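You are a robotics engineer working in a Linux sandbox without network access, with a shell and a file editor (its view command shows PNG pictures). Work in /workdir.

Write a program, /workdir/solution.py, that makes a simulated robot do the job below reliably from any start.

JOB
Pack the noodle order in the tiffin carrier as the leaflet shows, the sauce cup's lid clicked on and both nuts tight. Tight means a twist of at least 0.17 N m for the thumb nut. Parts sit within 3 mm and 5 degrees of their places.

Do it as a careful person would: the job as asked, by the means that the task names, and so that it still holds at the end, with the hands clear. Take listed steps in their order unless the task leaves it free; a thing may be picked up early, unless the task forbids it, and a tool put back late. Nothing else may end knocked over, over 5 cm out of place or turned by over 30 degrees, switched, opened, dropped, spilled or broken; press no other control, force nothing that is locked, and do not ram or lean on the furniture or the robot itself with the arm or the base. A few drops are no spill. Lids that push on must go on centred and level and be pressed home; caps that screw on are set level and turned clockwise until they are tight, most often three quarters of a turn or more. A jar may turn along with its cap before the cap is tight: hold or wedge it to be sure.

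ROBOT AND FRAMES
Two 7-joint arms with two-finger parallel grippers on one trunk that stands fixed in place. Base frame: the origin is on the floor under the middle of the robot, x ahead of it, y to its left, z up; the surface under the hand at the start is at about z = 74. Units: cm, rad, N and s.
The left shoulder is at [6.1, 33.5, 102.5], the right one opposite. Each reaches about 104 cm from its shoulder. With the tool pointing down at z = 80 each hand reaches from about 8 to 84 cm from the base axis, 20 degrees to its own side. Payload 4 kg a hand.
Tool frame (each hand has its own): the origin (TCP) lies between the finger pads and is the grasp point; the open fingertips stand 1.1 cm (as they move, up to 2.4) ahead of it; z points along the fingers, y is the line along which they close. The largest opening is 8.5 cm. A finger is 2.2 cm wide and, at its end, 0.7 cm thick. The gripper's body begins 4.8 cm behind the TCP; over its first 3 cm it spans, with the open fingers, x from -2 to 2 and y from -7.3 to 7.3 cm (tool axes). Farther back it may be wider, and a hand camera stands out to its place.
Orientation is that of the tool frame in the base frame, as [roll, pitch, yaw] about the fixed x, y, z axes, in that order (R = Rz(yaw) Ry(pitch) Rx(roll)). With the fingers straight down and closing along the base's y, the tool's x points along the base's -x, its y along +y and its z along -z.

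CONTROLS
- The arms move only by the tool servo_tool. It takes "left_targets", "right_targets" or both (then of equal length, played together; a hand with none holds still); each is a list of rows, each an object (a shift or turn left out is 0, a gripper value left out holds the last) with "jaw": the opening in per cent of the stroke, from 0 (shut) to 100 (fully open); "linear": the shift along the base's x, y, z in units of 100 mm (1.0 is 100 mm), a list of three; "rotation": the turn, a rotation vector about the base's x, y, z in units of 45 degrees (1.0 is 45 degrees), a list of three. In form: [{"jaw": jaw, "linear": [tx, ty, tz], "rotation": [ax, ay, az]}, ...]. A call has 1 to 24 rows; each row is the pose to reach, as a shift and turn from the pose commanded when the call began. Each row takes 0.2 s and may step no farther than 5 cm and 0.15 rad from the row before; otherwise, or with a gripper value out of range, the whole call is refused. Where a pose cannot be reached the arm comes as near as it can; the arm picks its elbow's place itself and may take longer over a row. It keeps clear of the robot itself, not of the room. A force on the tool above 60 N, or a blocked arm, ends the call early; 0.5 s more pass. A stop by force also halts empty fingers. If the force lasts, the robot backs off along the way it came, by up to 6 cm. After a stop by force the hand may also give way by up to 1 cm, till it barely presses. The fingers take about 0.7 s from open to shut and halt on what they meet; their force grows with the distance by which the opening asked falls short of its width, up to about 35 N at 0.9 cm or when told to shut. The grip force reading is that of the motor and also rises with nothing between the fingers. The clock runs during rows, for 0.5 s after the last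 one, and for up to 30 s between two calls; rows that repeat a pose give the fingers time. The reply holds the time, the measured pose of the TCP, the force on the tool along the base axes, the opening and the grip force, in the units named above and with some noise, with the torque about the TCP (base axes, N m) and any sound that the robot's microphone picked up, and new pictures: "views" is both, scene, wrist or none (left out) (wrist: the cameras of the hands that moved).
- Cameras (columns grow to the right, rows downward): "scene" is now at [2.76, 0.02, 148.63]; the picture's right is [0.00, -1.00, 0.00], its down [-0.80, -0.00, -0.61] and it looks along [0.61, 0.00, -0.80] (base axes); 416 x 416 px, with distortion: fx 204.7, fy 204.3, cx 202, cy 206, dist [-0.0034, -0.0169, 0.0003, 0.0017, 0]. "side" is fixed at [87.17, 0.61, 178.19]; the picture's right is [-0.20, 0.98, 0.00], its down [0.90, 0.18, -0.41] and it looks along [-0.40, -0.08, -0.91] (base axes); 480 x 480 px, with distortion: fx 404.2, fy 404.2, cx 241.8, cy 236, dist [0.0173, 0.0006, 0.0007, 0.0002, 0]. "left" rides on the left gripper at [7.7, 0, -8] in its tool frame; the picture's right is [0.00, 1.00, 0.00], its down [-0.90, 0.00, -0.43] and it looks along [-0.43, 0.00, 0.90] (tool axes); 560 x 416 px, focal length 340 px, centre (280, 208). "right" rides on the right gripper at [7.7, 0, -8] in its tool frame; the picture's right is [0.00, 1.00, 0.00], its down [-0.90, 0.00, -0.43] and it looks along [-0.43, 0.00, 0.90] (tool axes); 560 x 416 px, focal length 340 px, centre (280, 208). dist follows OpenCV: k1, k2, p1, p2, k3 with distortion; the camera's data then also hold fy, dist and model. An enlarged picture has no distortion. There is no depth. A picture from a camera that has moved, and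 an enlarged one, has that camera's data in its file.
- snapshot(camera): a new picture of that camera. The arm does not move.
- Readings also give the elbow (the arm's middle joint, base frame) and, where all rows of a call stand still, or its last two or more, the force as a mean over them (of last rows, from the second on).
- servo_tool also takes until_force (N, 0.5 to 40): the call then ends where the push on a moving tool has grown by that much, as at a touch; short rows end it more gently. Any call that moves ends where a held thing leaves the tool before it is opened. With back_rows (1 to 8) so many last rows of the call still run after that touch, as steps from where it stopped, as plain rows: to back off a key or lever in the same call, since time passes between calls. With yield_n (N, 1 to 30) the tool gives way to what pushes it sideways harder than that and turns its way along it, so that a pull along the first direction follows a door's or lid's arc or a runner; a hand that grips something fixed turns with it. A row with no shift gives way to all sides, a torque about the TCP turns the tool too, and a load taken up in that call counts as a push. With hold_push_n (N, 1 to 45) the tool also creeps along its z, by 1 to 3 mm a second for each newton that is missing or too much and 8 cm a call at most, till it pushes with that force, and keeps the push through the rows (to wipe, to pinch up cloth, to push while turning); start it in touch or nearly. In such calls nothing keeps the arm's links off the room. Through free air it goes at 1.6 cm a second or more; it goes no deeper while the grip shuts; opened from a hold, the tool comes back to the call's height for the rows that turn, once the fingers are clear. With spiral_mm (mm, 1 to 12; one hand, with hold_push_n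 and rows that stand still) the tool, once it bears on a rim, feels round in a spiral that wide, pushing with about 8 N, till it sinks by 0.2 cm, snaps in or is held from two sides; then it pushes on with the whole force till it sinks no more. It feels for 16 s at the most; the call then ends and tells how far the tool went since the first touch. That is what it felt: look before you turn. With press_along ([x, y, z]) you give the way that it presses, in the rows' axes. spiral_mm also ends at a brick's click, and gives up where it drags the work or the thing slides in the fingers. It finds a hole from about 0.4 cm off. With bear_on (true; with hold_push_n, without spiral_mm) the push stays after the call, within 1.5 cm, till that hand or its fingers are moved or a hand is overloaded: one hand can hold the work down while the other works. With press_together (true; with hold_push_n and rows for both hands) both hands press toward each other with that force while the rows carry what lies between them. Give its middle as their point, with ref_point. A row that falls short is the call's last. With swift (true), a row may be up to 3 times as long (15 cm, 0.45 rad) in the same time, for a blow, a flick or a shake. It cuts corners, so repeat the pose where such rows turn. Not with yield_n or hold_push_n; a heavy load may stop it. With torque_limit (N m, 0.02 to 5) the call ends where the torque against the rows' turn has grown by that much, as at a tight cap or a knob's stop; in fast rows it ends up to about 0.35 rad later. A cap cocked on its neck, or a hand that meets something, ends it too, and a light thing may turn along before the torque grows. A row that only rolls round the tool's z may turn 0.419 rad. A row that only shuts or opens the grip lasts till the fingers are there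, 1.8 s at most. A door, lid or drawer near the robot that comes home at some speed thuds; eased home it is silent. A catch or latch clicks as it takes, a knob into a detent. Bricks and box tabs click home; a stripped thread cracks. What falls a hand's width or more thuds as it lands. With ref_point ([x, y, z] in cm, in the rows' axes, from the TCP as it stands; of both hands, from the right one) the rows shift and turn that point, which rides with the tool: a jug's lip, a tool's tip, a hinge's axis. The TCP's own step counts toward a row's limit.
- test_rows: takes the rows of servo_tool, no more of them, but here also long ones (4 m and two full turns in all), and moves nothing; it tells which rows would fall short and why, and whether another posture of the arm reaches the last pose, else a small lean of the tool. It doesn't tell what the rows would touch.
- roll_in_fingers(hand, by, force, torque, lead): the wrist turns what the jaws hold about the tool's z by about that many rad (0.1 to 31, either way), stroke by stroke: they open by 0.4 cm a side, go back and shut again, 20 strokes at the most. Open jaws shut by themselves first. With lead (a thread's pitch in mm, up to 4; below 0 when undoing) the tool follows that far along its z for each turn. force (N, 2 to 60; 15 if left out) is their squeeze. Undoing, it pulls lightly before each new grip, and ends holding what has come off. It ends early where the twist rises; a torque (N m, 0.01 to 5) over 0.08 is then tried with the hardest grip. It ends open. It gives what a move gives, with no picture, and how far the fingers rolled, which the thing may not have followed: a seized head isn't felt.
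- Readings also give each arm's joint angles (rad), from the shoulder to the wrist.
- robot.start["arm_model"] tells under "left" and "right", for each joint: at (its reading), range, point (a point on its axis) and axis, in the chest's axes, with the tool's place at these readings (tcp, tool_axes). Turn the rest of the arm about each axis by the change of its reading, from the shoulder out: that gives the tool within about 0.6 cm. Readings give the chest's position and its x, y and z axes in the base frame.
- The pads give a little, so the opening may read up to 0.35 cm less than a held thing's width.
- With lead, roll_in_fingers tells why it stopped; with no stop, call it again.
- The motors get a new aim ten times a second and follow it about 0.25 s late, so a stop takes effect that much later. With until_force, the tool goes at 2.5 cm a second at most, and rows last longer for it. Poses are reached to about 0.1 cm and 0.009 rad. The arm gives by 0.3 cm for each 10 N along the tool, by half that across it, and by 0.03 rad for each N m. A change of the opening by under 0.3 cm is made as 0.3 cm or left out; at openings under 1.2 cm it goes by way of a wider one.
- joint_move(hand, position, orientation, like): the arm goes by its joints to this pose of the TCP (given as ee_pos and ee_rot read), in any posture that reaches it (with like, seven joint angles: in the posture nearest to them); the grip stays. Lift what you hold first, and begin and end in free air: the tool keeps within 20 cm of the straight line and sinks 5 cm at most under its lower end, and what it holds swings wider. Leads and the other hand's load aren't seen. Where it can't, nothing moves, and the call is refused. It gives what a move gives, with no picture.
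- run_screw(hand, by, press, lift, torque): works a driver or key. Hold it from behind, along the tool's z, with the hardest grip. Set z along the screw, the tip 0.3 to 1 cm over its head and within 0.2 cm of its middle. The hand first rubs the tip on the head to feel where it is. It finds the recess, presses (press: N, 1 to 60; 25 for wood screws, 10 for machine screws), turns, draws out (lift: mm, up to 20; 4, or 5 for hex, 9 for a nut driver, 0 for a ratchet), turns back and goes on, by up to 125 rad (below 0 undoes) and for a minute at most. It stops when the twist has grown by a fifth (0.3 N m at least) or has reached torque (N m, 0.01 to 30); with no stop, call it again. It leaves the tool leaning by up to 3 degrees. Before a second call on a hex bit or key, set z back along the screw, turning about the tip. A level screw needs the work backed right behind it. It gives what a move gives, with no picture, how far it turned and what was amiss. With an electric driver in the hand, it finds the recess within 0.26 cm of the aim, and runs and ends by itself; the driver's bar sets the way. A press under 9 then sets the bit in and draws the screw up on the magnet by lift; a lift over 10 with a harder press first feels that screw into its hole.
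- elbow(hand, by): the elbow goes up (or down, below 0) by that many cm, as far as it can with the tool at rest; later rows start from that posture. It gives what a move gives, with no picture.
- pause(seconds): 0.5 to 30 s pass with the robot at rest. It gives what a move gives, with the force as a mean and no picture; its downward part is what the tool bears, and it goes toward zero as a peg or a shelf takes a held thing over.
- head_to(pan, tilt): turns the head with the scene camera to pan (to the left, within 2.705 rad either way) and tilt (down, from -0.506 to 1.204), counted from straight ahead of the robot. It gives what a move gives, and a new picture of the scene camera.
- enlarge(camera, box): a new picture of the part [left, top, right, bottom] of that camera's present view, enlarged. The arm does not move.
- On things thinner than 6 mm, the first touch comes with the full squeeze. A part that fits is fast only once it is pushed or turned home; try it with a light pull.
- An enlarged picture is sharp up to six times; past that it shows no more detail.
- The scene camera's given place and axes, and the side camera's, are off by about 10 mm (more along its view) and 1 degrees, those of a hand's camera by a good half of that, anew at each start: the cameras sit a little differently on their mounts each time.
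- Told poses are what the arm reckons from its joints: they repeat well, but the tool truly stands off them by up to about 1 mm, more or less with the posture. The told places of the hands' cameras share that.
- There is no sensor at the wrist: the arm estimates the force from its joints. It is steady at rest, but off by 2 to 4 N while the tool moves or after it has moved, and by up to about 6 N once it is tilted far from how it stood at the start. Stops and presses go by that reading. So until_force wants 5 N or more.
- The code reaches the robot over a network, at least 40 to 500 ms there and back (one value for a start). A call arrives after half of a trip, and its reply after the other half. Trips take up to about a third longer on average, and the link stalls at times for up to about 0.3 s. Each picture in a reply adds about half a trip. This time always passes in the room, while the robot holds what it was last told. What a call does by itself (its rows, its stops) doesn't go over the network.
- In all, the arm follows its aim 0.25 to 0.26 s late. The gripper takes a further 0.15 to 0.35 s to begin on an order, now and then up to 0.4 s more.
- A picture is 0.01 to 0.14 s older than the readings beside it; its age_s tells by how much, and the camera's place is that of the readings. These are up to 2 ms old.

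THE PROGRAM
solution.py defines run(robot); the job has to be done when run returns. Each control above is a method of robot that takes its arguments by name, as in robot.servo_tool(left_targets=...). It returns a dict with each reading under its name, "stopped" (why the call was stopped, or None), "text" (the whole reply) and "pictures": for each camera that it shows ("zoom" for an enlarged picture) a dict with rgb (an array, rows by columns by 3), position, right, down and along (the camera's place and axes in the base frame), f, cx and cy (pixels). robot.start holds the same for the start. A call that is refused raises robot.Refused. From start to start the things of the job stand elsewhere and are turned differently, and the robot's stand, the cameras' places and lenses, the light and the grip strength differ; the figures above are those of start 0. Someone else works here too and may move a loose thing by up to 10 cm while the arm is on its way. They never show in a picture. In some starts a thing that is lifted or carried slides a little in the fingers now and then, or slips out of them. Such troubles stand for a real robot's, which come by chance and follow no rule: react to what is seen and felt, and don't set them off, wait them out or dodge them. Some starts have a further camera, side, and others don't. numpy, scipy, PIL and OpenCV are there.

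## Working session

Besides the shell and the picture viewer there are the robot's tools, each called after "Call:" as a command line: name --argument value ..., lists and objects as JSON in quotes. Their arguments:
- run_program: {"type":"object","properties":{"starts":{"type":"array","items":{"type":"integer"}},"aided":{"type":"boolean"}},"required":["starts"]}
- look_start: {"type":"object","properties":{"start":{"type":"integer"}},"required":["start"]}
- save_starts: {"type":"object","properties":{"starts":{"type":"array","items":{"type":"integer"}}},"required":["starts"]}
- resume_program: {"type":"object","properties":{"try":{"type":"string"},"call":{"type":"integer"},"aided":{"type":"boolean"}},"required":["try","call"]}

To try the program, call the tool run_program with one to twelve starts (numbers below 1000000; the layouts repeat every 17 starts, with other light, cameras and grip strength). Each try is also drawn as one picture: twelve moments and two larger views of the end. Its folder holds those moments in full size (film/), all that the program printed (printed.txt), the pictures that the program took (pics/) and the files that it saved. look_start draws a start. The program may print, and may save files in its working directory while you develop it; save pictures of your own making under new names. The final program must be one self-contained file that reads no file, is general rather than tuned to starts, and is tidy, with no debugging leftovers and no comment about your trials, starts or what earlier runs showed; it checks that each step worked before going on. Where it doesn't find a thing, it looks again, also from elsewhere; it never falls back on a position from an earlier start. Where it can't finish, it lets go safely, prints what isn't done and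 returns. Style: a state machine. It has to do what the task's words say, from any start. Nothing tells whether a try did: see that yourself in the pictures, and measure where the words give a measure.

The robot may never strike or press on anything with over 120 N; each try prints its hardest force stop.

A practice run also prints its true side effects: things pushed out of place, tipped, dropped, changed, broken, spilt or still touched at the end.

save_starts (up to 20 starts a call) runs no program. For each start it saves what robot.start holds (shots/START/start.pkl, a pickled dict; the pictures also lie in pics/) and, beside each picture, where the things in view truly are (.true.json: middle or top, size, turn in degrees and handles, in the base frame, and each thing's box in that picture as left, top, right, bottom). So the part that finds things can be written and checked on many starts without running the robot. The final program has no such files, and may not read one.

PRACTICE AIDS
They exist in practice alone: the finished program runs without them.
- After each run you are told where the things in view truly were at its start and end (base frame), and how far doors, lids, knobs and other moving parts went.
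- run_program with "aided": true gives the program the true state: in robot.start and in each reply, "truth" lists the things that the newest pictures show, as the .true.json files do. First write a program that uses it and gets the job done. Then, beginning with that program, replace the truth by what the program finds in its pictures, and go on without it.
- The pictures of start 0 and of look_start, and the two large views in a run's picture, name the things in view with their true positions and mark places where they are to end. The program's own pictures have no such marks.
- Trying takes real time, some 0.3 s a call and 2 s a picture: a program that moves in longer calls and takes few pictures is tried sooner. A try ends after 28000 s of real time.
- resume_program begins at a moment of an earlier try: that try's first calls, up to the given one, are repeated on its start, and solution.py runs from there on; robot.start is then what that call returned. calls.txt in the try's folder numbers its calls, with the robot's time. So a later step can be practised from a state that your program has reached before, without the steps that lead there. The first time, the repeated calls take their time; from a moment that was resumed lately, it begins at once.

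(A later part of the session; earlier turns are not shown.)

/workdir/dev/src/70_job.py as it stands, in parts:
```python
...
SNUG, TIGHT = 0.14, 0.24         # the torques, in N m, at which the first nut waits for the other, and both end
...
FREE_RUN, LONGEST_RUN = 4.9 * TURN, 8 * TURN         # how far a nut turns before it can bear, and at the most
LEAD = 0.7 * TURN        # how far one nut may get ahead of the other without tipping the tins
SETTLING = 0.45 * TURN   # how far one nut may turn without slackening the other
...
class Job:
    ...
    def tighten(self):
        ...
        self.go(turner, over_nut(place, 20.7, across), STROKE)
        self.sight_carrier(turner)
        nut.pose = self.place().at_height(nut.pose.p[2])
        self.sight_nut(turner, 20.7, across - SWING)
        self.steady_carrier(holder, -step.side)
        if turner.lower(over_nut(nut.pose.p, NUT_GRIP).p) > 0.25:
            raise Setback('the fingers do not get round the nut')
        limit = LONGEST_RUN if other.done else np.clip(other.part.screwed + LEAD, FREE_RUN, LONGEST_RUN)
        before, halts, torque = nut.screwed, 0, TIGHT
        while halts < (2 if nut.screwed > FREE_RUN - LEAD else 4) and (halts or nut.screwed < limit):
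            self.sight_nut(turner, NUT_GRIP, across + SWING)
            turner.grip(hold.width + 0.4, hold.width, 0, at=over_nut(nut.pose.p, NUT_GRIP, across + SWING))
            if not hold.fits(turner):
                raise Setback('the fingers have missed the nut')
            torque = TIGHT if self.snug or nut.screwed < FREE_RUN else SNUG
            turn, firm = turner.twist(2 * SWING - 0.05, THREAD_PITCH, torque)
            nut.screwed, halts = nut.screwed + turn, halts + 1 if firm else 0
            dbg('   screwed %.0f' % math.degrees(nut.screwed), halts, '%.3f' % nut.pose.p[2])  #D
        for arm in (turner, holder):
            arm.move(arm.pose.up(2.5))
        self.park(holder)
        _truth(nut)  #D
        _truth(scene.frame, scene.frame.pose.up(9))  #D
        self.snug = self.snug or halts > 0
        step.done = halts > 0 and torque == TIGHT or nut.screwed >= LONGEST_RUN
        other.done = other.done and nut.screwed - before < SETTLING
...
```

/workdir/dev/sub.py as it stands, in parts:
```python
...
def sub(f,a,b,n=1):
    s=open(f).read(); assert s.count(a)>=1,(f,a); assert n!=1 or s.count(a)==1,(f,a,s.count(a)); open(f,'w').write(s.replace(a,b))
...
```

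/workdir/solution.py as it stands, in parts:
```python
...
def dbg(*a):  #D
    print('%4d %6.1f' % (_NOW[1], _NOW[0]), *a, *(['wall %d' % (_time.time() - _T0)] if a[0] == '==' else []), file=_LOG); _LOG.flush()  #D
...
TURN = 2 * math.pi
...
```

```bash
cd /workdir/dev; cp -r src src_044; cat > /tmp/e.py <<'E'
from sub import *
f='70_job.py'
sub(f,"LEAD = 0.7 * TURN        # how far one nut may get ahead of the other without tipping the tins",
      "LEAD = 0.9 * TURN        # how far one nut gets ahead of the other, so that both near the handle together")
sub(f,"""        before, halts, torque = nut.screwed, 0, TIGHT
        while halts < (2 if nut.screwed > FREE_RUN - LEAD else 4) and (halts or nut.screwed < limit):
""","""        before, torque, halts, enough = nut.screwed, TIGHT, 0, 1
        while halts < enough and (halts or nut.screwed < limit):
""")
sub(f,"""            dbg('   screwed %.0f'""","""            enough = 1 if torque == SNUG else 2 if nut.screwed > FREE_RUN - LEAD else 4
            dbg('   screwed %.0f'""")
E
cd src; ../py /tmp/e.py; cd ..; cd /workdir; python3 dev/build.py final; python3 dev/names.py; wc solution.py; sed -n 1,330p solution.py
```

```text
undefined set()
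attrs? ['Enum', 'Refused', 'T', 'append', 'argmax', 'as_euler', 'as_matrix', 'as_rotvec', 'astype', 'default_rng', 'equations', 'flat', 'index', 'join', 'mean', 'normal', 'query', 'reshape', 'solve', 'transpose', 'value']
unused ['__matmul__', '__call__']
long []
  2158  12912 104664 solution.py
import copy
import enum
import itertools
import math
import re
from functools import partial

import cv2
import numpy as np
from scipy.ndimage import maximum_filter
from scipy.spatial import ConvexHull, cKDTree
from scipy.spatial.transform import Rotation

# ---------------------------------------------------------------- poses

UP = np.array([0.0, 0.0, 1.0])
DOWN = np.diag([-1.0, 1.0, -1.0])      # tool axes with the fingers down, at yaw 0
TURN = 2 * math.pi
rad = math.radians


def vec(*values):
    return np.array(values, float)


def norm(v):
    return float(np.linalg.norm(v))


def unit(v):
    return v / np.maximum(np.linalg.norm(v, axis=-1, keepdims=True), 1e-9)


def wrap(angle, period=TURN):
    return (angle + period / 2) % period - period / 2


def first(options):
    return next(filter(None, options), None)


def heading(angle):
    return vec(math.cos(angle), math.sin(angle), 0)


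def bearing(v):
    return math.atan2(v[1], v[0])


def turned(rotvec):
    return cv2.Rodrigues(np.array(rotvec, float))[0]


def rotvec_of(R):
    return Rotation.from_matrix(R).as_rotvec()


def rz(angle):
    return turned([0, 0, angle])


def lean_between(a, b):
    """The shortest turn, as a rotation vector, that takes direction a to b."""
    axis = np.cross(a, b)
    return unit(axis) * math.atan2(norm(axis), float(a @ b))


class Pose:
    """A rigid placement: origin p and axes R (columns)."""

    def __init__(self, p, R=None):
        self.p = np.array(p, float)
        self.R = np.eye(3) if R is None else R

    def __matmul__(self, other):
        return Pose(self.p + self.R @ other.p, self.R @ other.R)

    def __call__(self, points):
        return np.asarray(points, float) @ self.R.T + self.p

    def inv(self):
        return Pose(-self.R.T @ self.p, self.R.T)

    def moved(self, shift):
        return Pose(self.p + shift, self.R)

    def up(self, height):
        return self.moved(height * UP)

    def at_height(self, z):
        return self.up(z - self.p[2])

    @property
    def yaw(self):
        return bearing(self.R[:, 0])

    @property
    def tilt(self):
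        return math.acos(min(1.0, max(-1.0, self.R[2, 2])))


def upright(p, yaw=0.0):
    return Pose(p, rz(yaw))


def tool_pose(p, yaw, lean=(0, 0, 0)):
    return Pose(p, turned(lean) @ rz(yaw) @ DOWN)


def yaw_and_lean(pose):
    """Splits a tool pose into a turn about the vertical and a lean off it."""
    lean = lean_between(-UP, pose.R[:, 2])
    return bearing((turned(-lean) @ pose.R @ DOWN)[:, 0]), lean


class Setback(Exception):
    """A step did not go as planned and has to be begun anew."""


class Bump(Setback):
    """An arm has met something where its way should have been free."""


# ---------------------------------------------------------------- solids
#
# A hull is an array with one row for each block: its middle, its half sizes and the radius
# by which its upright edges are rounded.

SIDES = (1, -1)
STROKE = 8.52


def block(low, high, rounding=0.0):
    low, high = np.minimum(low, high), np.maximum(low, high)
    return np.r_[(low + high) / 2, (high - low) / 2, rounding]


def puck(radius, low, high, x=0.0):
    return block((x - radius, -radius, low), (x + radius, radius, high), radius)


def skin_of(hull, spacing=1.3):
    """Points on the faces of these blocks."""
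    points = []
    for row in hull:
        half = row[3:6]
        grid = np.array(list(itertools.product(*(np.linspace(-h, h, math.ceil(2 * h / spacing) + 1) for h in half))))
        grid = grid[(abs(grid) == half).any(1)]
        if row[6]:
            grid[:, :2] *= (abs(grid[:, :2]).max(1) / np.maximum(np.linalg.norm(grid[:, :2], axis=1), 1e-6))[:, None]
        points.append(grid + row[:3])
    return np.vstack(points)


def gap(hull, pose, points):
    """The least distance, up to 4 cm, from the points to the hull at this pose."""
    local = pose.inv()(points)
    low, high = (hull[:, :3] - hull[:, 3:6]).min(0) - 4, (hull[:, :3] + hull[:, 3:6]).max(0) + 4
    local = local[((local > low) & (local < high)).all(1)]
    if not len(local):
        return 4.0
    beyond = abs(local[:, None] - hull[:, :3]) - hull[:, 3:6]
    corner = beyond[..., :2] + hull[:, 6:]
    across = np.linalg.norm(np.maximum(corner, 0), axis=-1) + np.minimum(corner.max(-1), 0) - hull[:, 6]
    outside = np.hypot(np.maximum(across, 0), np.maximum(beyond[..., 2], 0))
    return min(4.0, float((outside + np.minimum(np.maximum(across, beyond[..., 2]), 0)).min()))


def lowest(hull, pose):
    """The height of the hull's lowest corner."""
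    return float((pose(hull[:, :3])[:, 2] - hull[:, 3:6] @ abs(pose.R[2])).min())


def tips_ahead(opening):
    """How far the fingertips stand ahead of the TCP."""
    return float(np.interp(opening, [0, 1.7, 4.3, 6.5, STROKE], [2.44, 2.44, 2.22, 1.78, 1.1]))


def finger_hull(opening):
    """The fingers and their knuckles, in tool axes."""
    half, tip = opening / 2, tips_ahead(opening)
    hull = []
    for s in SIDES:
        for depth, inner, outer, back, front in (
                (1.1, half, half + 0.7, tip - 0.7, tip), (1.1, half, half + 1.35, tip - 4.2, tip - 0.7),
                (1.45, half, half + 2.9, tip - 5.0, tip - 4.15), (1.45, half, min(half + 4.2, 7.4), -5, tip - 4.8),
                (1.45, half, 7.4, -10, -4.8)):
            hull.append(block((-depth, s * inner, back), (depth, s * outer, front)))
    return np.array(hull)


def gripper_hull(opening):
    """The fingers with the gripper's body, its cameras and the wrist, in tool axes."""
    inner = opening / 2 + 2
    return np.vstack([finger_hull(opening), block((-2, -inner, -10), (2, inner, -4)), puck(3.9, -22, -9.8),
                      puck(4.8, -36, -22), block((-5.4, -1.6, -12.2), (-3.0, 1.6, -8.1)),
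                      block((6.2, -1.25, -11.6), (9.8, 1.25, -8.0)), block((3.5, -0.6, -12.6), (7.0, 0.6, -10)),
                      block((0, -4.5, -17.2), (7.9, 4.5, -14.1))])

# ---------------------------------------------------------------- the arms

WRIST = 30.95            # from the wrist's centre to the TCP
UPPER_ARM, FOREARM, REACH = 42.08, 31.43, 72.9
POSTURE = [-0.25, 0.1, 0.0, 1.7, 0.0, 1.35]       # joint angles at rest, with the elbow up
FAR_SIDE = -20           # how far a hand goes over to the other arm's side
CAMERA = Pose([7.69, 0, -8.0], np.array([[0, -0.9027, -0.4302], [1, 0, 0], [0, -0.4302, 0.9027]]))
PICTURE = (560, 416)
FOCAL = 340.1
FIELD = vec(*PICTURE) / 2 / FOCAL


class Arm:
    """One arm with its gripper and hand camera."""

    def __init__(self, robot, side):
        self.robot, self.side = robot, side
        self.sign = 1 if side == 'left' else -1
        self.shoulder = vec(6.0, self.sign * 33.5, 102.5)
        self.mount, self.pad_jobs, self.calibrated = CAMERA, None, False
        self.sounds = []
        self.read(robot.start)

    def read(self, reply):
        def get(name):
            return reply[self.side + '_' + name]
        self.pose = Pose(get('ee_pos'), Rotation.from_euler('xyz', get('ee_rot')).as_matrix())
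        self.opening, self.grip_force = get('opening'), get('gripper_force')
        self.joints = get('joint angles')
        self.elbow = vec(*get('elbow'))
        self.sounds += re.findall(r'heard: (.*)', reply['text'])

    def call(self, control, **arguments):
        try:
            reply = getattr(self.robot, control)(**arguments)
        except self.robot.Refused as refusal:
            raise Setback('%s was refused: %s' % (control, refusal))
        self.read(reply)
        return reply

    # ---- what the arm can reach

    def wrist_of(self, pose):
        return pose.p - WRIST * pose.R[:, 2] - self.shoulder

    def wound_yaw(self, pose):
        """The tool's yaw, counted in the one turn that the last joint covers."""
        azimuth = bearing(self.wrist_of(pose))
        return azimuth + (yaw_and_lean(pose)[0] - azimuth) % TURN

    def stretch(self, pose):
        """How much farther the arm could reach at this pose."""
        distance = norm(self.wrist_of(pose))
        return min(REACH - distance, distance - 30)

    def spare(self, point):
        """How much farther the arm could reach with its TCP at this point and the fingers down."""
        return min(REACH - math.dist(point + WRIST * UP, self.shoulder), self.sign * point[1] - FAR_SIDE)

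    def margin(self, pose):
        """Room left at this pose before a joint's end, in cm of reach (10 degrees count as 2 cm)."""
        wrist, spare = self.wrist_of(pose), self.stretch(pose)
        if spare < 0:
            return spare
        distance = norm(wrist)
        bend = math.acos((distance ** 2 + FOREARM ** 2 - UPPER_ARM ** 2) / (2 * distance * FOREARM))
        elevation = math.asin(wrist[2] / distance) - bend
        forearm = heading(bearing(wrist)) * math.cos(elevation) + UP * math.sin(elevation)
        pitch_room = 2.0 - math.acos(float(forearm @ pose.R[:, 2]))
        roll_room = math.pi - 0.25 - abs(self.wound_yaw(pose) - bearing(wrist) - math.pi)
        return min(spare, 11.5 * pitch_room, 11.5 * roll_room)

    def swivel(self):
        """How far the elbow has swung aside from straight up."""
        axis = unit(self.wrist_of(self.pose))
        elbow = self.elbow - self.shoulder
        top = unit(UP - axis * axis[2])
        return math.atan2(elbow @ np.cross(axis, top), elbow @ top)

    def raise_elbow(self):
        axis = unit(self.wrist_of(self.pose))
        elbow = self.elbow - self.shoulder
        radius = norm(elbow - axis * (elbow @ axis))
        sunk = radius * (1 - math.cos(self.swivel()))
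        if sunk > 1.5:
            self.call('elbow', hand=self.side, by=sunk)

    def untangle(self):
        """Where the upper arm has got into a twist, brings it back to the usual posture."""
        if max(abs(self.joints[0]), abs(self.joints[2])) > 1.7:
            self.call('joint_move', hand=self.side, position=list(self.pose.p), like=POSTURE + [self.joints[6]],
                      orientation=list(Rotation.from_matrix(self.pose.R).as_euler('xyz')))

    # ---- moves

    def yaw_now(self):
        guess = bearing(self.wrist_of(self.pose)) + math.pi - self.sign * self.joints[6]
        return guess + wrap(yaw_and_lean(self.pose)[0] - guess)

    def row(self, pose, opening=None):
        row = {'linear': list((pose.p - self.pose.p) / 10),
               'rotation': list(rotvec_of(pose.R @ self.pose.R.T) / (math.pi / 4))}
        return row if opening is None else dict(row, jaw=min(100.0, max(0.0, 100 * opening / STROKE)))

    def servo(self, rows, **options):
        """One call of these rows. Gives why it was stopped, if it was."""
        return self.call('servo_tool', **{self.side + '_targets': rows}, **options)['stopped'] or ''

    def play(self, poses, jaw=None, **options):
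        stopped = self.servo([self.row(poses[0], jaw)] + [self.row(pose) for pose in poses[1:]], **options)
        if 'left the tool' in stopped:
            raise Setback('a part slipped out of the %s hand' % self.side)
        return stopped

    def path(self, goals, step=4.0, turn=0.135, unwind=None):
        """Rows along straight lines through the goals; on the way to unwind, the last joint gets back in its range."""
        rows, p = [], self.pose.p
        yaw, lean = self.yaw_now(), yaw_and_lean(self.pose)[1]
        for goal in goals:
            goal_yaw, goal_lean = yaw_and_lean(goal)
            goal_yaw = self.wound_yaw(goal) if goal is unwind else yaw + wrap(goal_yaw - yaw)
            angle = math.hypot(goal_yaw - yaw, norm(goal_lean - lean)) * 1.04
            count = math.ceil(max(norm(goal.p - p) / step, angle / turn))
            for share in np.arange(1, count + 1) / max(count, 1):
                rows.append(tool_pose(p + share * (goal.p - p), yaw + share * (goal_yaw - yaw),
                                      lean + share * (goal_lean - lean)))
            p, yaw, lean = goal.p, goal_yaw, goal_lean
        return rows + [goals[-1]]

    def follow(self, rows, jaw=None):
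        """Goes through free air; a stop or a shortfall is a setback."""
```

```bash
cd /workdir; grep -n -i "dbg\|_truth\|_note\|_keep\|pickle\|open(\|truth\|#D\|trial\|start [0-9]\|run 0\|earlier\|debug" solution.py; echo ---; grep -n "#\|\"\"\"" solution.py | sed -E 's/^([0-9]+):\s*/\1 /' | sed -E 's/^([0-9]+) .*  +# /\1 # /' | awk '$1>330' | cut -c1-150 | grep -v "^[0-9]* # ---" | head -230; grep -n "print(" solution.py | cut -c1-150
```

```text
---
349 """Brings the TCP down the axis to the point, without turning, or to what it meets. Gives the way left."""
360 """Brings the fingers to one opening after another, where they are or at a pose close by."""
366 """Screws down what it holds by one stroke and lets go. Gives the turn made and whether the torque was met."""
385 """Finds how the camera sits on the hand from pictures of the finger pads."""
404 """An enlarged picture that just holds these points."""
412 #
413 # An outline is a function of the eye's place, in the thing's axes. It gives an array with one row
414 # for each sample of an edge: its point, its tangent and its polarity (1: brighter on the outer
415 # side, -1: darker there, 0: either).
434 """One side of a tube round these edges."""
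439 """The silhouette of a round convex body; its profile lists radii and heights from the bottom up."""
448 """The profile of a flattened ball that is fuller above than below."""
455 """The three free edges of a flat tab on the x axis, with the lower edges that show."""
464 """Which points an upright drum at the origin hides from an eye above it."""
473 """Which points a thick rod from a to b hides."""
483 """A picture of a hand's camera, with the pose of that hand."""
490 # by how many cm an edge may differ from its model
510 """This view without the part of the picture that the hull fills."""
519 """This view in a blend of its colours that sets a food off as a light patch without texture."""
527 """Which way the edges run at each pixel, as a doubled angle, spread over about so many pixels."""
538 """Red over green, blue over green and brightness at each pixel, compared with the table's."""
548 """How much these pixels are of the colour, and which of them show."""
554 """The strength of an edge at these offsets, half a pixel apart, along each normal."""
565 """The pose after a step: a shift along and a turn about the frame's axes."""
571 """Steps that shift along the directions, up to the extent either way."""
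578 """How well the views bear a thing out at each of these steps from the pose, give or take blur (cm).
581 """
611 """Tries many poses within the slack (cm, rad), ever closer round the best. Gives the pose and its evidence."""
626 """An outline laid over a view, each sample matched to the likeliest edge within reach (cm)."""
656 """How far each sample moves in the picture for a step in the frame's axes."""
666 """The share of the samples that lies on edges."""
671 """The change of the unknowns that brings most samples onto their edges."""
683 """Draws a thing's outlines onto the edges nearby. Gives the pose and its support."""
697 """The edges of the light strips on the finger pads, in tool axes."""
714 """The shift, each half of the outline on edges of its own polarity, that suits the views best."""
730 """How the camera sits on the hand, from where it sees the finger pads."""
743 """Adds views of a thing at rest from several sides, which settle the camera's tilt."""
759 #
760 # Each part has its origin in the middle of its underside, z up and x along its length.
773 # the handle on its side, its grip over the origin
775 # Colours as View.tone gives them, and by how much they vary.
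913 """What is known beforehand of a kind of part.
918 """
931 """Its outline paired with each view, in the colours in which that shows best."""
966 """A thing on the table and where it was last seen."""
971 # whether it may have come to lie aslant, or on another thing
972 # how far a nut has been turned down its rod
980 # the least evidence on which a thing counts as seen
984 """At which of these places the views show the shape's ring, or the colour of its middle."""
995 """How well the shape's outline from above fits at each of these places, for each of its yaws."""
1008 """The poses between two corners in which the views bear the shape out best, each with its evidence."""
1026 """The colour of the outer wall of a tin at this pose."""
1038 """Whether two parts would stand in each other."""
1048 """For each of these like parts the shape and pose in which the views show it, clear of the others, or None."""
1067 """The things on the table, in the order in which they are best told apart."""
1080 # the parts that have to be looked for
1081 # places where a close look has shown nothing
1082 # where things have stood, so that there is table
1099 """The frame as it looks with what is packed so far."""
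1117 """The room that the packed parts fill, in the frame's axes."""
1124 """Notes where the frame stands now, and with it all that is packed."""
1131 """Notes that the carrier has swung about its other rod, till this one stands at the point."""
1136 """Which end of the frame's x axis lies to the left (1) or the right (-1)."""
1140 """What the views show of these like parts between two corners of the table."""
1157 """Finds these loose parts in the views. Gives those that aren't there."""
1176 """Sets the loose things where these views show them best."""
1183 """How much room the part would have round it in each of these poses; none where the table may end."""
1198 """A pose of the tool in a part's axes, in which the fingertips reach down to a given point."""
1205 # a low camera sees the part badly
1208 """This grip, swung about a level bar that runs along the part at this height."""
1215 """How a kind of part is held: its width in the fingers, the opening asked, its grips, and how it may slide."""
1222 """Whether the fingers have the part between them."""
1226 """Shuts the fingers on the part, in small steps on one that is delicate. Tells whether they hold it."""
1264 # the height at which a part passes over the rods
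1268 """The room that a hand takes up, with what it carries."""
1281 """Rows that lead up, across with the body above the floor, and down to the goal."""
1284 """The highest pose in reach above this one, and the nearest one from which to cross."""
1309 """Poses from which the camera has the target in the middle of its picture, each with its awkwardness."""
1322 """How far above its grip the open hand just clears the part."""
1327 """An arm takes a part that lies at start, by a grip and with an opening, and brings it to target."""
1335 """Works out how a part is best carried."""
1348 """What speaks against coming down to this pose from so much higher."""
1362 """How much of the view from the eye to the target is blocked, from 0 to 1."""
1368 """For each arm and grip that can get there: the cost, the part's pose as they face it, and the opening."""
1382 """The cheapest plan that joins one of the takes to one of the places."""
1393 """The best free places on the way to the target that the present holders and these can reach."""
1402 """The plan that lays the part where one of these holders can take it."""
1407 """The plan that packs the part, or else one that lays it where it can be taken to be packed."""
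1412 """The plan that turns the fallen handle onto its feet, or else one that lays it where that can be done."""
1424 """Rates the places where the frame might stand while it is packed."""
1433 """How well the arms get at a frame that stands so, or None where they have less to spare than this."""
1451 """The plan that sets the frame at the best of them."""
1489 """A part is not where it was last seen."""
1497 """A part goes on in some way, centred on its base or on the rod of one side, to lie at the height of its seat."""
1503 # how often the part may yet be looked for in its place
1504 # the arms and poses with which this step has gone wrong
1505 # what is amiss with it and can't be helped
1528 # the height of the TCP at which the hands clear everything on the table
1532 # the torques, in N m, at which the first nut waits for the other, and both end
1533 # the height of the fingertips on a nut
1534 # how far the fingers turn to either side on a nut, clear of the handle's grip
1535 # how far a nut turns before it can bear, and at the most
1536 # how far one nut gets ahead of the other, so that both near the handle together
1537 # how far one nut may turn without slackening the other
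1538 # how often a step is begun before it is given up
1542 """The pose of a hand upright over a nut, with its fingertips so high above the table."""
1547 """The state machine. Each state is a method that gives the next state."""
1554 # the pose of the planned part in the tool's axes, while it is in the hand
1555 # whether a nut bears on the handle
1572 """Keeps in mind what has to be done otherwise after this setback."""
1601 """Takes an arm to the goal, the other one out of its way."""
1606 """Opens both hands a little, and only then takes them away."""
1614 """Takes the camera to one viewpoint after another, each on a new side of the target."""
1628 """Where the present step's part belongs."""
1634 """The planned pose of the part at its place, as that was last seen."""
1645 """Finds a thing of this shape near the pose in close views, or gives None."""
1648 # it may lie aslant, but only its middle counts
1678 """Measures the nut before and after the open hand swings about it to this yaw."""
1689 """Stands the open fingers round the nut of one side, so that the carrier can't turn."""
1703 """Holds the open hand over the place as it will hold the part there."""
1709 """Looks how the part lies in the hand."""
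1720 # one view tells little of the distance, and a part mostly slides down
1725 """Makes sure, with the part in hand, that the carrier is still where it was sighted."""
1737 """Carries the part over its place. Gives the pose in which it is to be let go."""
1751 """Lowers the part to the height, its middle at this level over the aim's. Gives the height that it reaches."""
1757 """Notes that all the steps of this part have to be done again."""
1763 """Opens the hand round a part that rests at this pose, and lifts it clear."""
1782 """Looks over the whole table, and once more from other places if something is missing."""
1808 """Takes the first open step; of the nuts, the one that lags behind."""
1825 """Looks for a lost part round its last place, else all over the table."""
1843 """Settles how each camera sits on its hand, from views of a tin."""
1866 """Looks closely from three sides how a part that went astray has come to lie."""
1903 """Measures the place with the same camera, and from the same side, that will see the part go there."""
1929 # a food lies on the table or on the board
1963 """Slips a part's two holes over the rods and lets it down to its seat."""
1969 """Lowers the part. Gives how far it stays short of the height and how far it has slid in the fingers."""
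2002 """Pushes the cup's lid home with shut fingertips, harder each time, until it clicks."""
2017 """Sets a nut on its rod, down to where the thread begins."""
2027 """Looks whether the part lies in its place."""
2061 """Takes the part again where it lies in its tin, and shifts it to its place."""
2087 """Screws a nut down, stroke by stroke, while the other hand steadies the carrier."""
2125 """Puts down what is in the hand, and clears the hands."""
1566:                print('%s: %s' % (state.name, setback))
1896:            print('no way is free to carry the %s' % step.part.name)
1953:            print('the %s has come down on something' % plan.part.name)
2150:            print('The hands may not be clear: %s' % setback)
2153:        print('Not done: ' + '; '.join(undone) if undone else 'The order is packed and both nuts are tight.')
```

Call:
run_program --starts '[103,104,105,106,107,108,109,110,111,112]' --aided false

```text
start 103: the program ran to its end; ended at 1386 s after 695 calls; force stops 0; side effects: none; picture: runs/045_start103/film.png
truly, at the start (base frame, cm): tiffin frame middle [61.9, -5.2, 83.6], turned -93.0 degrees; green tin middle [43.9, 29.0, 76.6], turned -113.0 degrees; yellow tin middle [60.0, -25.6, 76.6], turned -78.0 degrees; red tin middle [62.5, 15.4, 76.6], turned -64.0 degrees; meatball skewer middle [37.1, 12.1, 75.3], turned -79.0 degrees; noodle nest middle [51.1, -5.8, 75.9], turned -116.0 degrees; chilli sauce cup middle [52.0, -41.4, 75.4], turned -110.0 degrees; tiffin lid middle [44.4, -24.6, 75.2], turned 158.0 degrees; carrying handle middle [65.4, 33.6, 77.5], turned 31.0 degrees; cup lid middle [75.4, -33.5, 74.5], turned 173.0 degrees; thumb nut middle [76.4, -41.6, 74.7], turned 109.0 degrees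; thumb nut middle [67.8, -37.7, 74.7], turned -28.0 degrees; serving board middle [45.8, 0.5, 74.4], turned -94.0 degrees; leaflet middle [88.3, -2.5, 87.3], turned -88.0 degrees
truly, at the end (base frame, cm): tiffin frame middle [61.9, -5.2, 83.6], turned -94.0 degrees; green tin middle [61.9, -5.3, 77.4], turned -94.0 degrees; yellow tin middle [61.9, -5.2, 82.2], turned 86.0 degrees; red tin middle [62.0, -5.2, 87.0], turned 86.0 degrees; meatball skewer middle [62.0, -5.3, 76.8], turned -96.0 degrees; noodle nest middle [62.0, -5.1, 81.7], turned -129.0 degrees; chilli sauce cup middle [62.0, -5.2, 86.5], turned -83.0 degrees; tiffin lid middle [61.9, -5.2, 90.2], turned 151.0 degrees; carrying handle middle [61.9, -5.1, 93.4], turned 86.0 degrees; cup lid middle [62.0, -5.2, 87.7], turned -146.0 degrees; thumb nut middle [61.4, -12.0, 92.7], turned 139.0 degrees; thumb nut middle [62.4, 1.6, 92.7], turned 6.0 degrees; handle board middle [28.7, -69.3, 81.3], turned -90.0 degrees; table number middle [23.7, -69.3, 79.3], turned -90.0 degrees; slotted stand middle [26.5, -69.3, 76.0], turned -90.0 degrees; noodle tray middle [57.0, 66.5, 74.9], turned -90.0 degrees
TAKE: the skewer is not where it was
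The order is packed and both nuts are tight.

start 104: the program ran to its end; ended at 1491 s after 678 calls; force stops 0; side effects: none; picture: runs/045_start104/film.png
truly, at the start (base frame, cm): tiffin frame middle [73.5, -10.9, 83.6], turned -19.0 degrees; green tin middle [55.1, 16.7, 76.6], turned 7.0 degrees; yellow tin middle [73.9, -28.9, 76.6], turned -91.0 degrees; red tin middle [71.9, 7.6, 76.6], turned -81.0 degrees; meatball skewer middle [48.3, -23.2, 75.3], turned 89.0 degrees; noodle nest middle [55.1, -13.2, 76.2], turned -31.0 degrees; chilli sauce cup middle [60.1, -48.8, 75.4], turned 62.0 degrees; tiffin lid middle [58.5, -27.5, 75.2], turned -9.0 degrees; carrying handle middle [64.8, 35.6, 77.5], turned 45.0 degrees; cup lid middle [72.1, -42.4, 74.5], turned -81.0 degrees; thumb nut middle [83.0, -50.1, 74.7], turned 47.0 degrees; thumb nut middle [56.9, -37.6, 74.7], turned 84.0 degrees; serving board middle [55.0, -2.9, 74.4], turned -106.0 degrees; handle board middle [38.7, -74.3, 81.3], turned -90.0 degrees; table number middle [33.7, -74.3, 79.3], turned -90.0 degrees
truly, at the end (base frame, cm): tiffin frame middle [65.3, -7.0, 83.6], turned -76.0 degrees; green tin middle [65.4, -7.0, 77.4], turned -76.0 degrees; yellow tin middle [65.4, -7.0, 82.2], turned -76.0 degrees; red tin middle [65.3, -7.0, 87.0], turned -76.0 degrees; meatball skewer middle [65.5, -7.0, 76.8], turned 104.0 degrees; noodle nest middle [65.5, -7.0, 81.7], turned -121.0 degrees; chilli sauce cup middle [65.4, -7.0, 86.5], turned 46.0 degrees; tiffin lid middle [65.3, -7.1, 90.2], turned -26.0 degrees; carrying handle middle [65.3, -6.9, 93.4], turned -77.0 degrees; cup lid middle [65.4, -7.0, 87.7], turned -97.0 degrees; thumb nut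 middle [67.0, -13.6, 92.7], turned -45.0 degrees; thumb nut middle [63.7, -0.4, 92.7], turned 138.0 degrees; tomato sauce bottle middle [23.0, -66.3, 81.0], turned -90.0 degrees; handle board middle [38.7, -74.3, 81.3], turned -90.0 degrees; table number middle [33.7, -74.3, 79.3], turned -90.0 degrees; slotted stand middle [36.5, -74.3, 76.0], turned -90.0 degrees
The order is packed and both nuts are tight.

start 105: the program ran to its end; ended at 1603 s after 746 calls; force stops 0; side effects: none; picture: runs/045_start105/film.png
truly, at the start (base frame, cm): tiffin frame middle [63.3, -3.6, 83.6], turned -118.0 degrees; green tin middle [44.8, 26.5, 76.6], turned 5.0 degrees; yellow tin middle [66.8, -25.3, 76.6], turned -96.0 degrees; red tin middle [64.9, 16.8, 76.6], turned -106.0 degrees; meatball skewer middle [47.4, 9.2, 76.1], turned 13.0 degrees; noodle nest middle [37.5, -2.9, 75.9], turned -135.0 degrees; chilli sauce cup middle [45.5, -36.8, 75.4], turned 172.0 degrees; tiffin lid middle [51.9, -22.5, 75.2], turned -24.0 degrees; carrying handle middle [59.0, 35.9, 77.5], turned 77.0 degrees; cup lid middle [53.6, -40.7, 74.5], turned 22.0 degrees; thumb nut middle [39.5, -35.7, 74.7], turned 24.0 degrees; thumb nut middle [64.2, -41.7, 74.7], turned -133.0 degrees; serving board middle [43.5, 0.5, 74.4], turned -91.0 degrees
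truly, at the end (base frame, cm): tiffin frame middle [57.9, -3.2, 83.6], turned -103.0 degrees; green tin middle [58.0, -3.3, 77.4], turned 78.0 degrees; yellow tin middle [58.0, -3.2, 82.2], turned -103.0 degrees; red tin middle [58.0, -3.3, 87.0], turned -102.0 degrees; meatball skewer middle [58.0, -3.3, 76.8], turned -103.0 degrees; chilli sauce cup middle [57.9, -3.2, 86.5], turned -172.0 degrees; tiffin lid middle [58.0, -3.1, 90.2], turned -36.0 degrees; carrying handle middle [58.0, -3.2, 93.4], turned 77.0 degrees; cup lid middle [57.9, -3.2, 87.8], turned 39.0 degrees; thumb nut middle [56.4, -9.8, 92.7], turned 43.0 degrees; thumb nut middle [59.4, 3.4, 92.7], turned -119.0 degrees; handle board middle [28.7, -69.3, 81.3], turned -90.0 degrees; table number middle [23.7, -69.3, 79.3], turned -90.0 degrees; tomato sauce bottle middle [13.0, -61.3, 81.0], turned -90.0 degrees; slotted stand middle [26.5, -69.3, 76.0], turned -90.0 degrees; noodle tray middle [57.0, 66.5, 74.9], turned -90.0 degrees
SET_IN: the skewer has slid too far in the fingers
SET_IN: a part slipped out of the right hand
The order is packed and both nuts are tight.

start 106: the program ran to its end; ended at 1523 s after 678 calls; force stops 0; side effects: none; picture: runs/045_start106/film.png
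truly, at the start (base frame, cm): tiffin frame middle [63.4, -0.4, 83.6], turned 91.0 degrees; green tin middle [47.3, 26.3, 76.6], turned -72.0 degrees; yellow tin middle [63.4, -21.3, 76.6], turned -93.0 degrees; red tin middle [64.9, 18.9, 76.6], turned -98.0 degrees; meatball skewer middle [47.4, 6.9, 75.8], turned 28.0 degrees; noodle nest middle [45.8, -8.0, 76.2], turned -110.0 degrees; chilli sauce cup middle [42.6, -37.0, 75.4], turned -125.0 degrees; tiffin lid middle [45.0, -24.7, 75.2], turned -148.0 degrees; carrying handle middle [66.6, 36.5, 77.5], turned -4.0 degrees; cup lid middle [73.1, -41.8, 74.5], turned -176.0 degrees; thumb nut middle [58.3, -37.2, 74.7], turned -157.0 degrees; thumb nut middle [69.4, -35.4, 74.7], turned -136.0 degrees; serving board middle [41.9, -2.0, 74.4], turned -86.0 degrees; handle board middle [28.7, -69.3, 81.3], turned -90.0 degrees
truly, at the end (base frame, cm): tiffin frame middle [57.7, -0.7, 83.6], turned 90.0 degrees; green tin middle [57.7, -0.8, 77.4], turned 90.0 degrees; yellow tin middle [57.7, -0.7, 82.2], turned -90.0 degrees; red tin middle [57.7, -0.6, 87.0], turned -90.0 degrees; meatball skewer middle [57.7, -0.8, 76.8], turned -91.0 degrees; noodle nest middle [57.7, -0.7, 81.7], turned -65.0 degrees; chilli sauce cup middle [57.7, -0.6, 86.5], turned -95.0 degrees; tiffin lid middle [57.7, -0.6, 90.2], turned -148.0 degrees; carrying handle middle [57.7, -0.7, 93.4], turned -90.0 degrees; cup lid middle [57.7, -0.6, 87.8], turned 169.0 degrees; thumb nut middle [57.7, -7.5, 92.7], turned 121.0 degrees; thumb nut middle [57.7, 6.1, 92.7], turned -95.0 degrees; handle board middle [28.7, -69.3, 81.3], turned -90.0 degrees; table number middle [23.7, -69.3, 79.3], turned -90.0 degrees; slotted stand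 middle [26.5, -69.3, 76.0], turned -90.0 degrees; noodle tray middle [57.0, 66.5, 74.9], turned -90.0 degrees
The order is packed and both nuts are tight.

start 107: the program ran to its end; ended at 1446 s after 686 calls; force stops 0; side effects: none; picture: runs/045_start107/film.png
truly, at the start (base frame, cm): tiffin frame middle [66.2, -4.5, 83.6], turned -167.0 degrees; green tin middle [53.0, 21.5, 76.6], turned 91.0 degrees; yellow tin middle [69.6, -26.0, 76.6], turned -80.0 degrees; red tin middle [70.5, 19.0, 76.6], turned -66.0 degrees; meatball skewer middle [46.5, 3.3, 76.1], turned -171.0 degrees; noodle nest middle [50.3, -11.1, 76.2], turned -91.0 degrees; chilli sauce cup middle [49.3, -38.1, 75.4], turned 16.0 degrees; tiffin lid middle [54.2, -24.6, 75.2], turned -80.0 degrees; carrying handle middle [56.8, 39.8, 77.5], turned 135.0 degrees; cup lid middle [90.3, -31.9, 74.5], turned 71.0 degrees; thumb nut middle [56.1, -40.6, 74.7], turned 112.0 degrees; thumb nut middle [67.5, -37.9, 74.7], turned 164.0 degrees; serving board middle [49.8, -1.1, 74.4], turned -97.0 degrees
truly, at the end (base frame, cm): tiffin frame middle [62.7, -6.4, 83.6], turned -93.0 degrees; green tin middle [62.8, -6.5, 77.4], turned -93.0 degrees; yellow tin middle [62.7, -6.5, 82.2], turned -93.0 degrees; red tin middle [62.7, -6.4, 87.0], turned -93.0 degrees; meatball skewer middle [62.8, -6.4, 76.8], turned -93.0 degrees; noodle nest middle [62.8, -6.5, 81.7], turned -94.0 degrees; chilli sauce cup middle [62.8, -6.5, 86.5], turned -18.0 degrees; tiffin lid middle [62.8, -6.5, 90.2], turned -83.0 degrees; carrying handle middle [62.7, -6.5, 93.4], turned -94.0 degrees; cup lid middle [62.8, -6.5, 87.8], turned 52.0 degrees; thumb nut middle [63.1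, 0.4, 92.7], turned 143.0 degrees; thumb nut middle [62.3, -13.2, 92.7], turned 73.0 degrees; handle board middle [33.7, -69.3, 81.3], turned -90.0 degrees; tomato sauce bottle middle [18.0, -61.3, 81.0], turned -90.0 degrees; table number middle [28.7, -69.3, 79.3], turned -90.0 degrees; slotted stand middle [31.5, -69.3, 76.0], turned -90.0 degrees
The order is packed and both nuts are tight.

start 108: the program ran to its end; ended at 1435 s after 660 calls; force stops 0; side effects: none; picture: runs/045_start108/film.png
truly, at the start (base frame, cm): tiffin frame middle [59.1, -2.6, 83.6], turned -119.0 degrees; green tin middle [46.3, 25.6, 76.6], turned -96.0 degrees; yellow tin middle [63.0, -23.8, 76.6], turned -90.0 degrees; red tin middle [61.7, 17.3, 76.6], turned -88.0 degrees; meatball skewer middle [38.2, 3.1, 75.8], turned 125.0 degrees; noodle nest middle [44.0, -11.3, 76.2], turned 171.0 degrees; chilli sauce cup middle [47.0, -39.9, 75.4], turned 97.0 degrees; tiffin lid middle [47.2, -22.6, 75.2], turned 19.0 degrees; carrying handle middle [66.2, 31.0, 77.5], turned -21.0 degrees; cup lid middle [55.7, -37.0, 74.5], turned -155.0 degrees; thumb nut middle [78.8, -37.8, 74.7], turned 171.0 degrees; thumb nut middle [65.0, -37.8, 74.7], turned 68.0 degrees; serving board middle [43.7, -2.7, 74.4], turned -88.0 degrees
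truly, at the end (base frame, cm): tiffin frame middle [59.2, -2.6, 83.6], turned -119.0 degrees; green tin middle [59.2, -2.6, 77.4], turned -119.0 degrees; yellow tin middle [59.2, -2.5, 82.2], turned -119.0 degrees; red tin middle [59.1, -2.6, 87.0], turned 61.0 degrees; meatball skewer middle [59.3, -2.6, 76.8], turned -120.0 degrees; noodle nest middle [59.2, -2.6, 81.7], turned 172.0 degrees; chilli sauce cup middle [59.2, -2.5, 86.5], turned 98.0 degrees; tiffin lid middle [59.1, -2.6, 90.2], turned 20.0 degrees; carrying handle middle [59.1, -2.6, 93.4], turned 61.0 degrees; cup lid middle [59.2, -2.5, 87.8], turned -154.0 degrees; thumb nut middle [55.8, -8.5, 92.7], turned 54.0 degrees; thumb nut middle [62.5, 3.3, 92.7], turned 73.0 degrees; handle board middle [28.7, -69.3, 81.3], turned -90.0 degrees; table number middle [23.7, -69.3, 79.3], turned -90.0 degrees; tomato sauce bottle middle [13.0, -61.3, 81.0], turned -90.0 degrees; slotted stand middle [26.5, -69.3, 76.0], turned -90.0 degrees
The order is packed and both nuts are tight.

start 109: the program ran to its end; ended at 1465 s after 682 calls; force stops 0; side effects: none; picture: runs/045_start109/film.png
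truly, at the start (base frame, cm): tiffin frame middle [61.1, -2.6, 83.6], turned 5.0 degrees; green tin middle [43.9, 24.1, 76.6], turned 66.0 degrees; yellow tin middle [62.8, -23.9, 76.6], turned -121.0 degrees; red tin middle [62.9, 16.3, 76.6], turned -71.0 degrees; meatball skewer middle [40.3, -0.2, 76.1], turned 24.0 degrees; noodle nest middle [42.0, -9.9, 76.2], turned -99.0 degrees; chilli sauce cup middle [48.6, -35.0, 75.4], turned 95.0 degrees; tiffin lid middle [46.0, -21.7, 75.2], turned -90.0 degrees; carrying handle middle [68.3, 32.9, 77.5], turned 147.0 degrees; cup lid middle [60.2, -40.9, 74.5], turned 169.0 degrees; thumb nut middle [69.9, -40.2, 74.7], turned 10.0 degrees; thumb nut middle [78.7, -41.1, 74.7], turned 92.0 degrees; serving board middle [42.9, -3.8, 74.4], turned -99.0 degrees; leaflet middle [85.2, -8.9, 87.3], turned -88.0 degrees; handle board middle [28.7, -69.3, 81.3], turned -90.0 degrees
truly, at the end (base frame, cm): tiffin frame middle [58.3, -1.7, 83.6], turned 88.0 degrees; green tin middle [58.3, -1.7, 77.4], turned 88.0 degrees; yellow tin middle [58.3, -1.6, 82.2], turned -92.0 degrees; red tin middle [58.3, -1.7, 87.0], turned 89.0 degrees; meatball skewer middle [58.3, -1.6, 76.8], turned 89.0 degrees; noodle nest middle [58.3, -1.7, 81.7], turned -71.0 degrees; chilli sauce cup middle [58.3, -1.7, 86.5], turned 124.0 degrees; tiffin lid middle [58.3, -1.7, 90.2], turned -91.0 degrees; carrying handle middle [58.4, -1.7, 93.4], turned -92.0 degrees; cup lid middle [58.3, -1.7, 87.7], turned -163.0 degrees; thumb nut middle [58.5, 5.1, 92.7], turned 54.0 degrees; thumb nut middle [58.1, -8.4, 92.7], turned 2.0 degrees; handle board middle [28.7, -69.3, 81.3], turned -90.0 degrees; table number middle [23.7, -69.3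, 79.3], turned -90.0 degrees; tomato sauce bottle middle [13.0, -61.3, 81.0], turned -90.0 degrees; slotted stand middle [26.5, -69.3, 76.0], turned -90.0 degrees
The order is packed and both nuts are tight.

start 110: the program ran to its end; ended at 1677 s after 680 calls; force stops 0; side effects: none; picture: runs/045_start110/film.png
truly, at the start (base frame, cm): tiffin frame middle [63.2, 4.1, 83.6], turned 177.0 degrees; green tin middle [46.0, 16.9, 76.6], turned -91.0 degrees; yellow tin middle [65.4, -24.5, 76.6], turned 94.0 degrees; red tin middle [68.4, 27.0, 76.6], turned -55.0 degrees; meatball skewer middle [37.3, -4.8, 75.3], turned 79.0 degrees; noodle nest middle [55.9, -8.7, 75.4], turned 173.0 degrees; chilli sauce cup middle [39.7, -41.5, 75.4], turned -47.0 degrees; tiffin lid middle [44.4, -22.5, 75.2], turned -146.0 degrees; carrying handle middle [49.4, 35.4, 77.5], turned 100.0 degrees; cup lid middle [64.4, -40.4, 74.5], turned -125.0 degrees; thumb nut middle [54.9, -19.4, 74.7], turned 171.0 degrees; thumb nut middle [50.1, -34.2, 74.7], turned -144.0 degrees; serving board middle [44.0, -3.0, 74.4], turned -90.0 degrees; leaflet middle [87.1, -8.4, 87.3], turned -97.0 degrees
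truly, at the end (base frame, cm): tiffin frame middle [56.3, 4.8, 83.6], turned 105.0 degrees; green tin middle [56.3, 4.8, 77.4], turned 105.0 degrees; yellow tin middle [56.3, 4.9, 82.2], turned 105.0 degrees; red tin middle [56.3, 4.9, 87.0], turned -75.0 degrees; meatball skewer middle [56.3, 4.9, 76.8], turned 105.0 degrees; noodle nest middle [56.3, 4.9, 81.7], turned -142.0 degrees; chilli sauce cup middle [56.3, 4.8, 86.5], turned -62.0 degrees; tiffin lid middle [56.3, 5.0, 90.2], turned -161.0 degrees; carrying handle middle [56.3, 4.8, 93.4], turned 105.0 degrees; cup lid middle [56.3, 4.8, 87.8], turned -140.0 degrees; thumb nut middle [54.5, 11.4, 92.7], turned -145.0 degrees; thumb nut middle [58.0, -1.7, 92.7], turned 145.0 degrees; handle board middle [28.7, -69.3, 81.3], turned -90.0 degrees; tomato sauce bottle middle [13.0, -61.3, 81.0], turned -90.0 degrees; slotted stand middle [26.5, -69.3, 76.0], turned -90.0 degrees; noodle tray middle [57.0, 66.5, 74.9], turned -90.0 degrees
The order is packed and both nuts are tight.

start 111: the program ran to its end; ended at 1369 s after 668 calls; force stops 0; side effects: none; picture: runs/045_start111/film.png
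truly, at the start (base frame, cm): tiffin frame middle [60.0, 1.7, 83.6], turned 108.0 degrees; green tin middle [46.9, 20.9, 76.6], turned -157.0 degrees; yellow tin middle [64.7, -25.6, 76.6], turned -79.0 degrees; red tin middle [66.3, 25.6, 76.6], turned 77.0 degrees; meatball skewer middle [40.9, 3.3, 76.0], turned 156.0 degrees; noodle nest middle [41.3, -31.7, 75.4], turned -179.0 degrees; chilli sauce cup middle [52.4, -35.1, 75.4], turned -115.0 degrees; tiffin lid middle [45.1, -19.2, 75.2], turned 0.0 degrees; carrying handle middle [50.1, 38.5, 77.5], turned 136.0 degrees; cup lid middle [81.4, -30.0, 74.5], turned -179.0 degrees; thumb nut middle [74.8, -40.3, 74.7], turned -174.0 degrees; thumb nut middle [57.9, -13.5, 74.7], turned -72.0 degrees; serving board middle [45.1, -1.4, 74.4], turned -95.0 degrees; leaflet middle [86.4, -0.8, 87.3], turned -95.0 degrees
truly, at the end (base frame, cm): tiffin frame middle [60.0, 1.7, 83.6], turned 108.0 degrees; green tin middle [60.0, 1.6, 77.4], turned 108.0 degrees; yellow tin middle [60.0, 1.7, 82.2], turned -72.0 degrees; red tin middle [60.0, 1.7, 87.0], turned -72.0 degrees; meatball skewer middle [60.1, 1.6, 76.8], turned -73.0 degrees; noodle nest middle [59.9, 1.8, 81.7], turned 170.0 degrees; chilli sauce cup middle [60.1, 1.6, 86.5], turned -127.0 degrees; tiffin lid middle [60.1, 1.7, 90.2], turned -12.0 degrees; carrying handle middle [60.0, 1.7, 93.4], turned 108.0 degrees; cup lid middle [60.1, 1.6, 87.8], turned 143.0 degrees; thumb nut middle [62.1, -4.8, 92.7], turned 114.0 degrees; thumb nut middle [57.8, 8.1, 92.7], turned -19.0 degrees; handle board middle [28.7, -69.3, 81.3], turned -90.0 degrees; table number middle [23.7, -69.3, 79.3], turned -90.0 degrees; tomato sauce bottle middle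 [13.0, -61.3, 81.0], turned -90.0 degrees; slotted stand middle [26.5, -69.3, 76.0], turned -90.0 degrees
The order is packed and both nuts are tight.

start 112: the program ran to its end; ended at 1560 s after 666 calls; force stops 0; side effects: none; picture: runs/045_start112/film.png
truly, at the start (base frame, cm): tiffin frame middle [68.0, -3.7, 83.6], turned -106.0 degrees; green tin middle [49.9, 19.3, 76.6], turned -89.0 degrees; yellow tin middle [67.3, -24.4, 76.6], turned -87.0 degrees; red tin middle [68.7, 17.4, 76.6], turned -103.0 degrees; meatball skewer middle [44.4, 4.3, 76.1], turned 41.0 degrees; noodle nest middle [48.4, -10.4, 76.2], turned 81.0 degrees; chilli sauce cup middle [45.3, -42.8, 75.4], turned -47.0 degrees; tiffin lid middle [52.4, -22.1, 75.2], turned -79.0 degrees; carrying handle middle [53.6, 32.7, 77.5], turned 18.0 degrees; cup lid middle [63.6, -41.5, 74.5], turned 50.0 degrees; thumb nut middle [83.1, -39.4, 74.7], turned -165.0 degrees; thumb nut middle [56.6, -31.7, 74.7], turned 168.0 degrees; serving board middle [47.9, -1.5, 74.4], turned -90.0 degrees; handle board middle [33.7, -69.3, 81.3], turned -90.0 degrees
truly, at the end (base frame, cm): tiffin frame middle [61.8, -5.1, 83.6], turned -90.0 degrees; green tin middle [61.8, -5.1, 77.4], turned -90.0 degrees; yellow tin middle [61.8, -5.1, 82.2], turned 90.0 degrees; red tin middle [61.8, -5.1, 87.0], turned -90.0 degrees; meatball skewer middle [61.8, -5.0, 76.8], turned 89.0 degrees; noodle nest middle [61.9, -5.1, 81.7], turned 67.0 degrees; chilli sauce cup middle [61.9, -4.9, 86.5], turned -77.0 degrees; tiffin lid middle [61.9, -5.1, 90.2], turned -79.0 degrees; carrying handle middle [61.8, -5.1, 93.4], turned -90.0 degrees; cup lid middle [61.9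, -5.0, 87.8], turned 80.0 degrees; thumb nut middle [61.8, 1.7, 92.7], turned -127.0 degrees; thumb nut middle [61.8, -11.9, 92.7], turned -161.0 degrees; handle board middle [33.7, -69.3, 81.3], turned -90.0 degrees; tomato sauce bottle middle [18.0, -61.3, 81.0], turned -90.0 degrees; table number middle [28.7, -69.3, 79.3], turned -90.0 degrees; slotted stand middle [31.5, -69.3, 76.0], turned -90.0 degrees
The order is packed and both nuts are tight.
```

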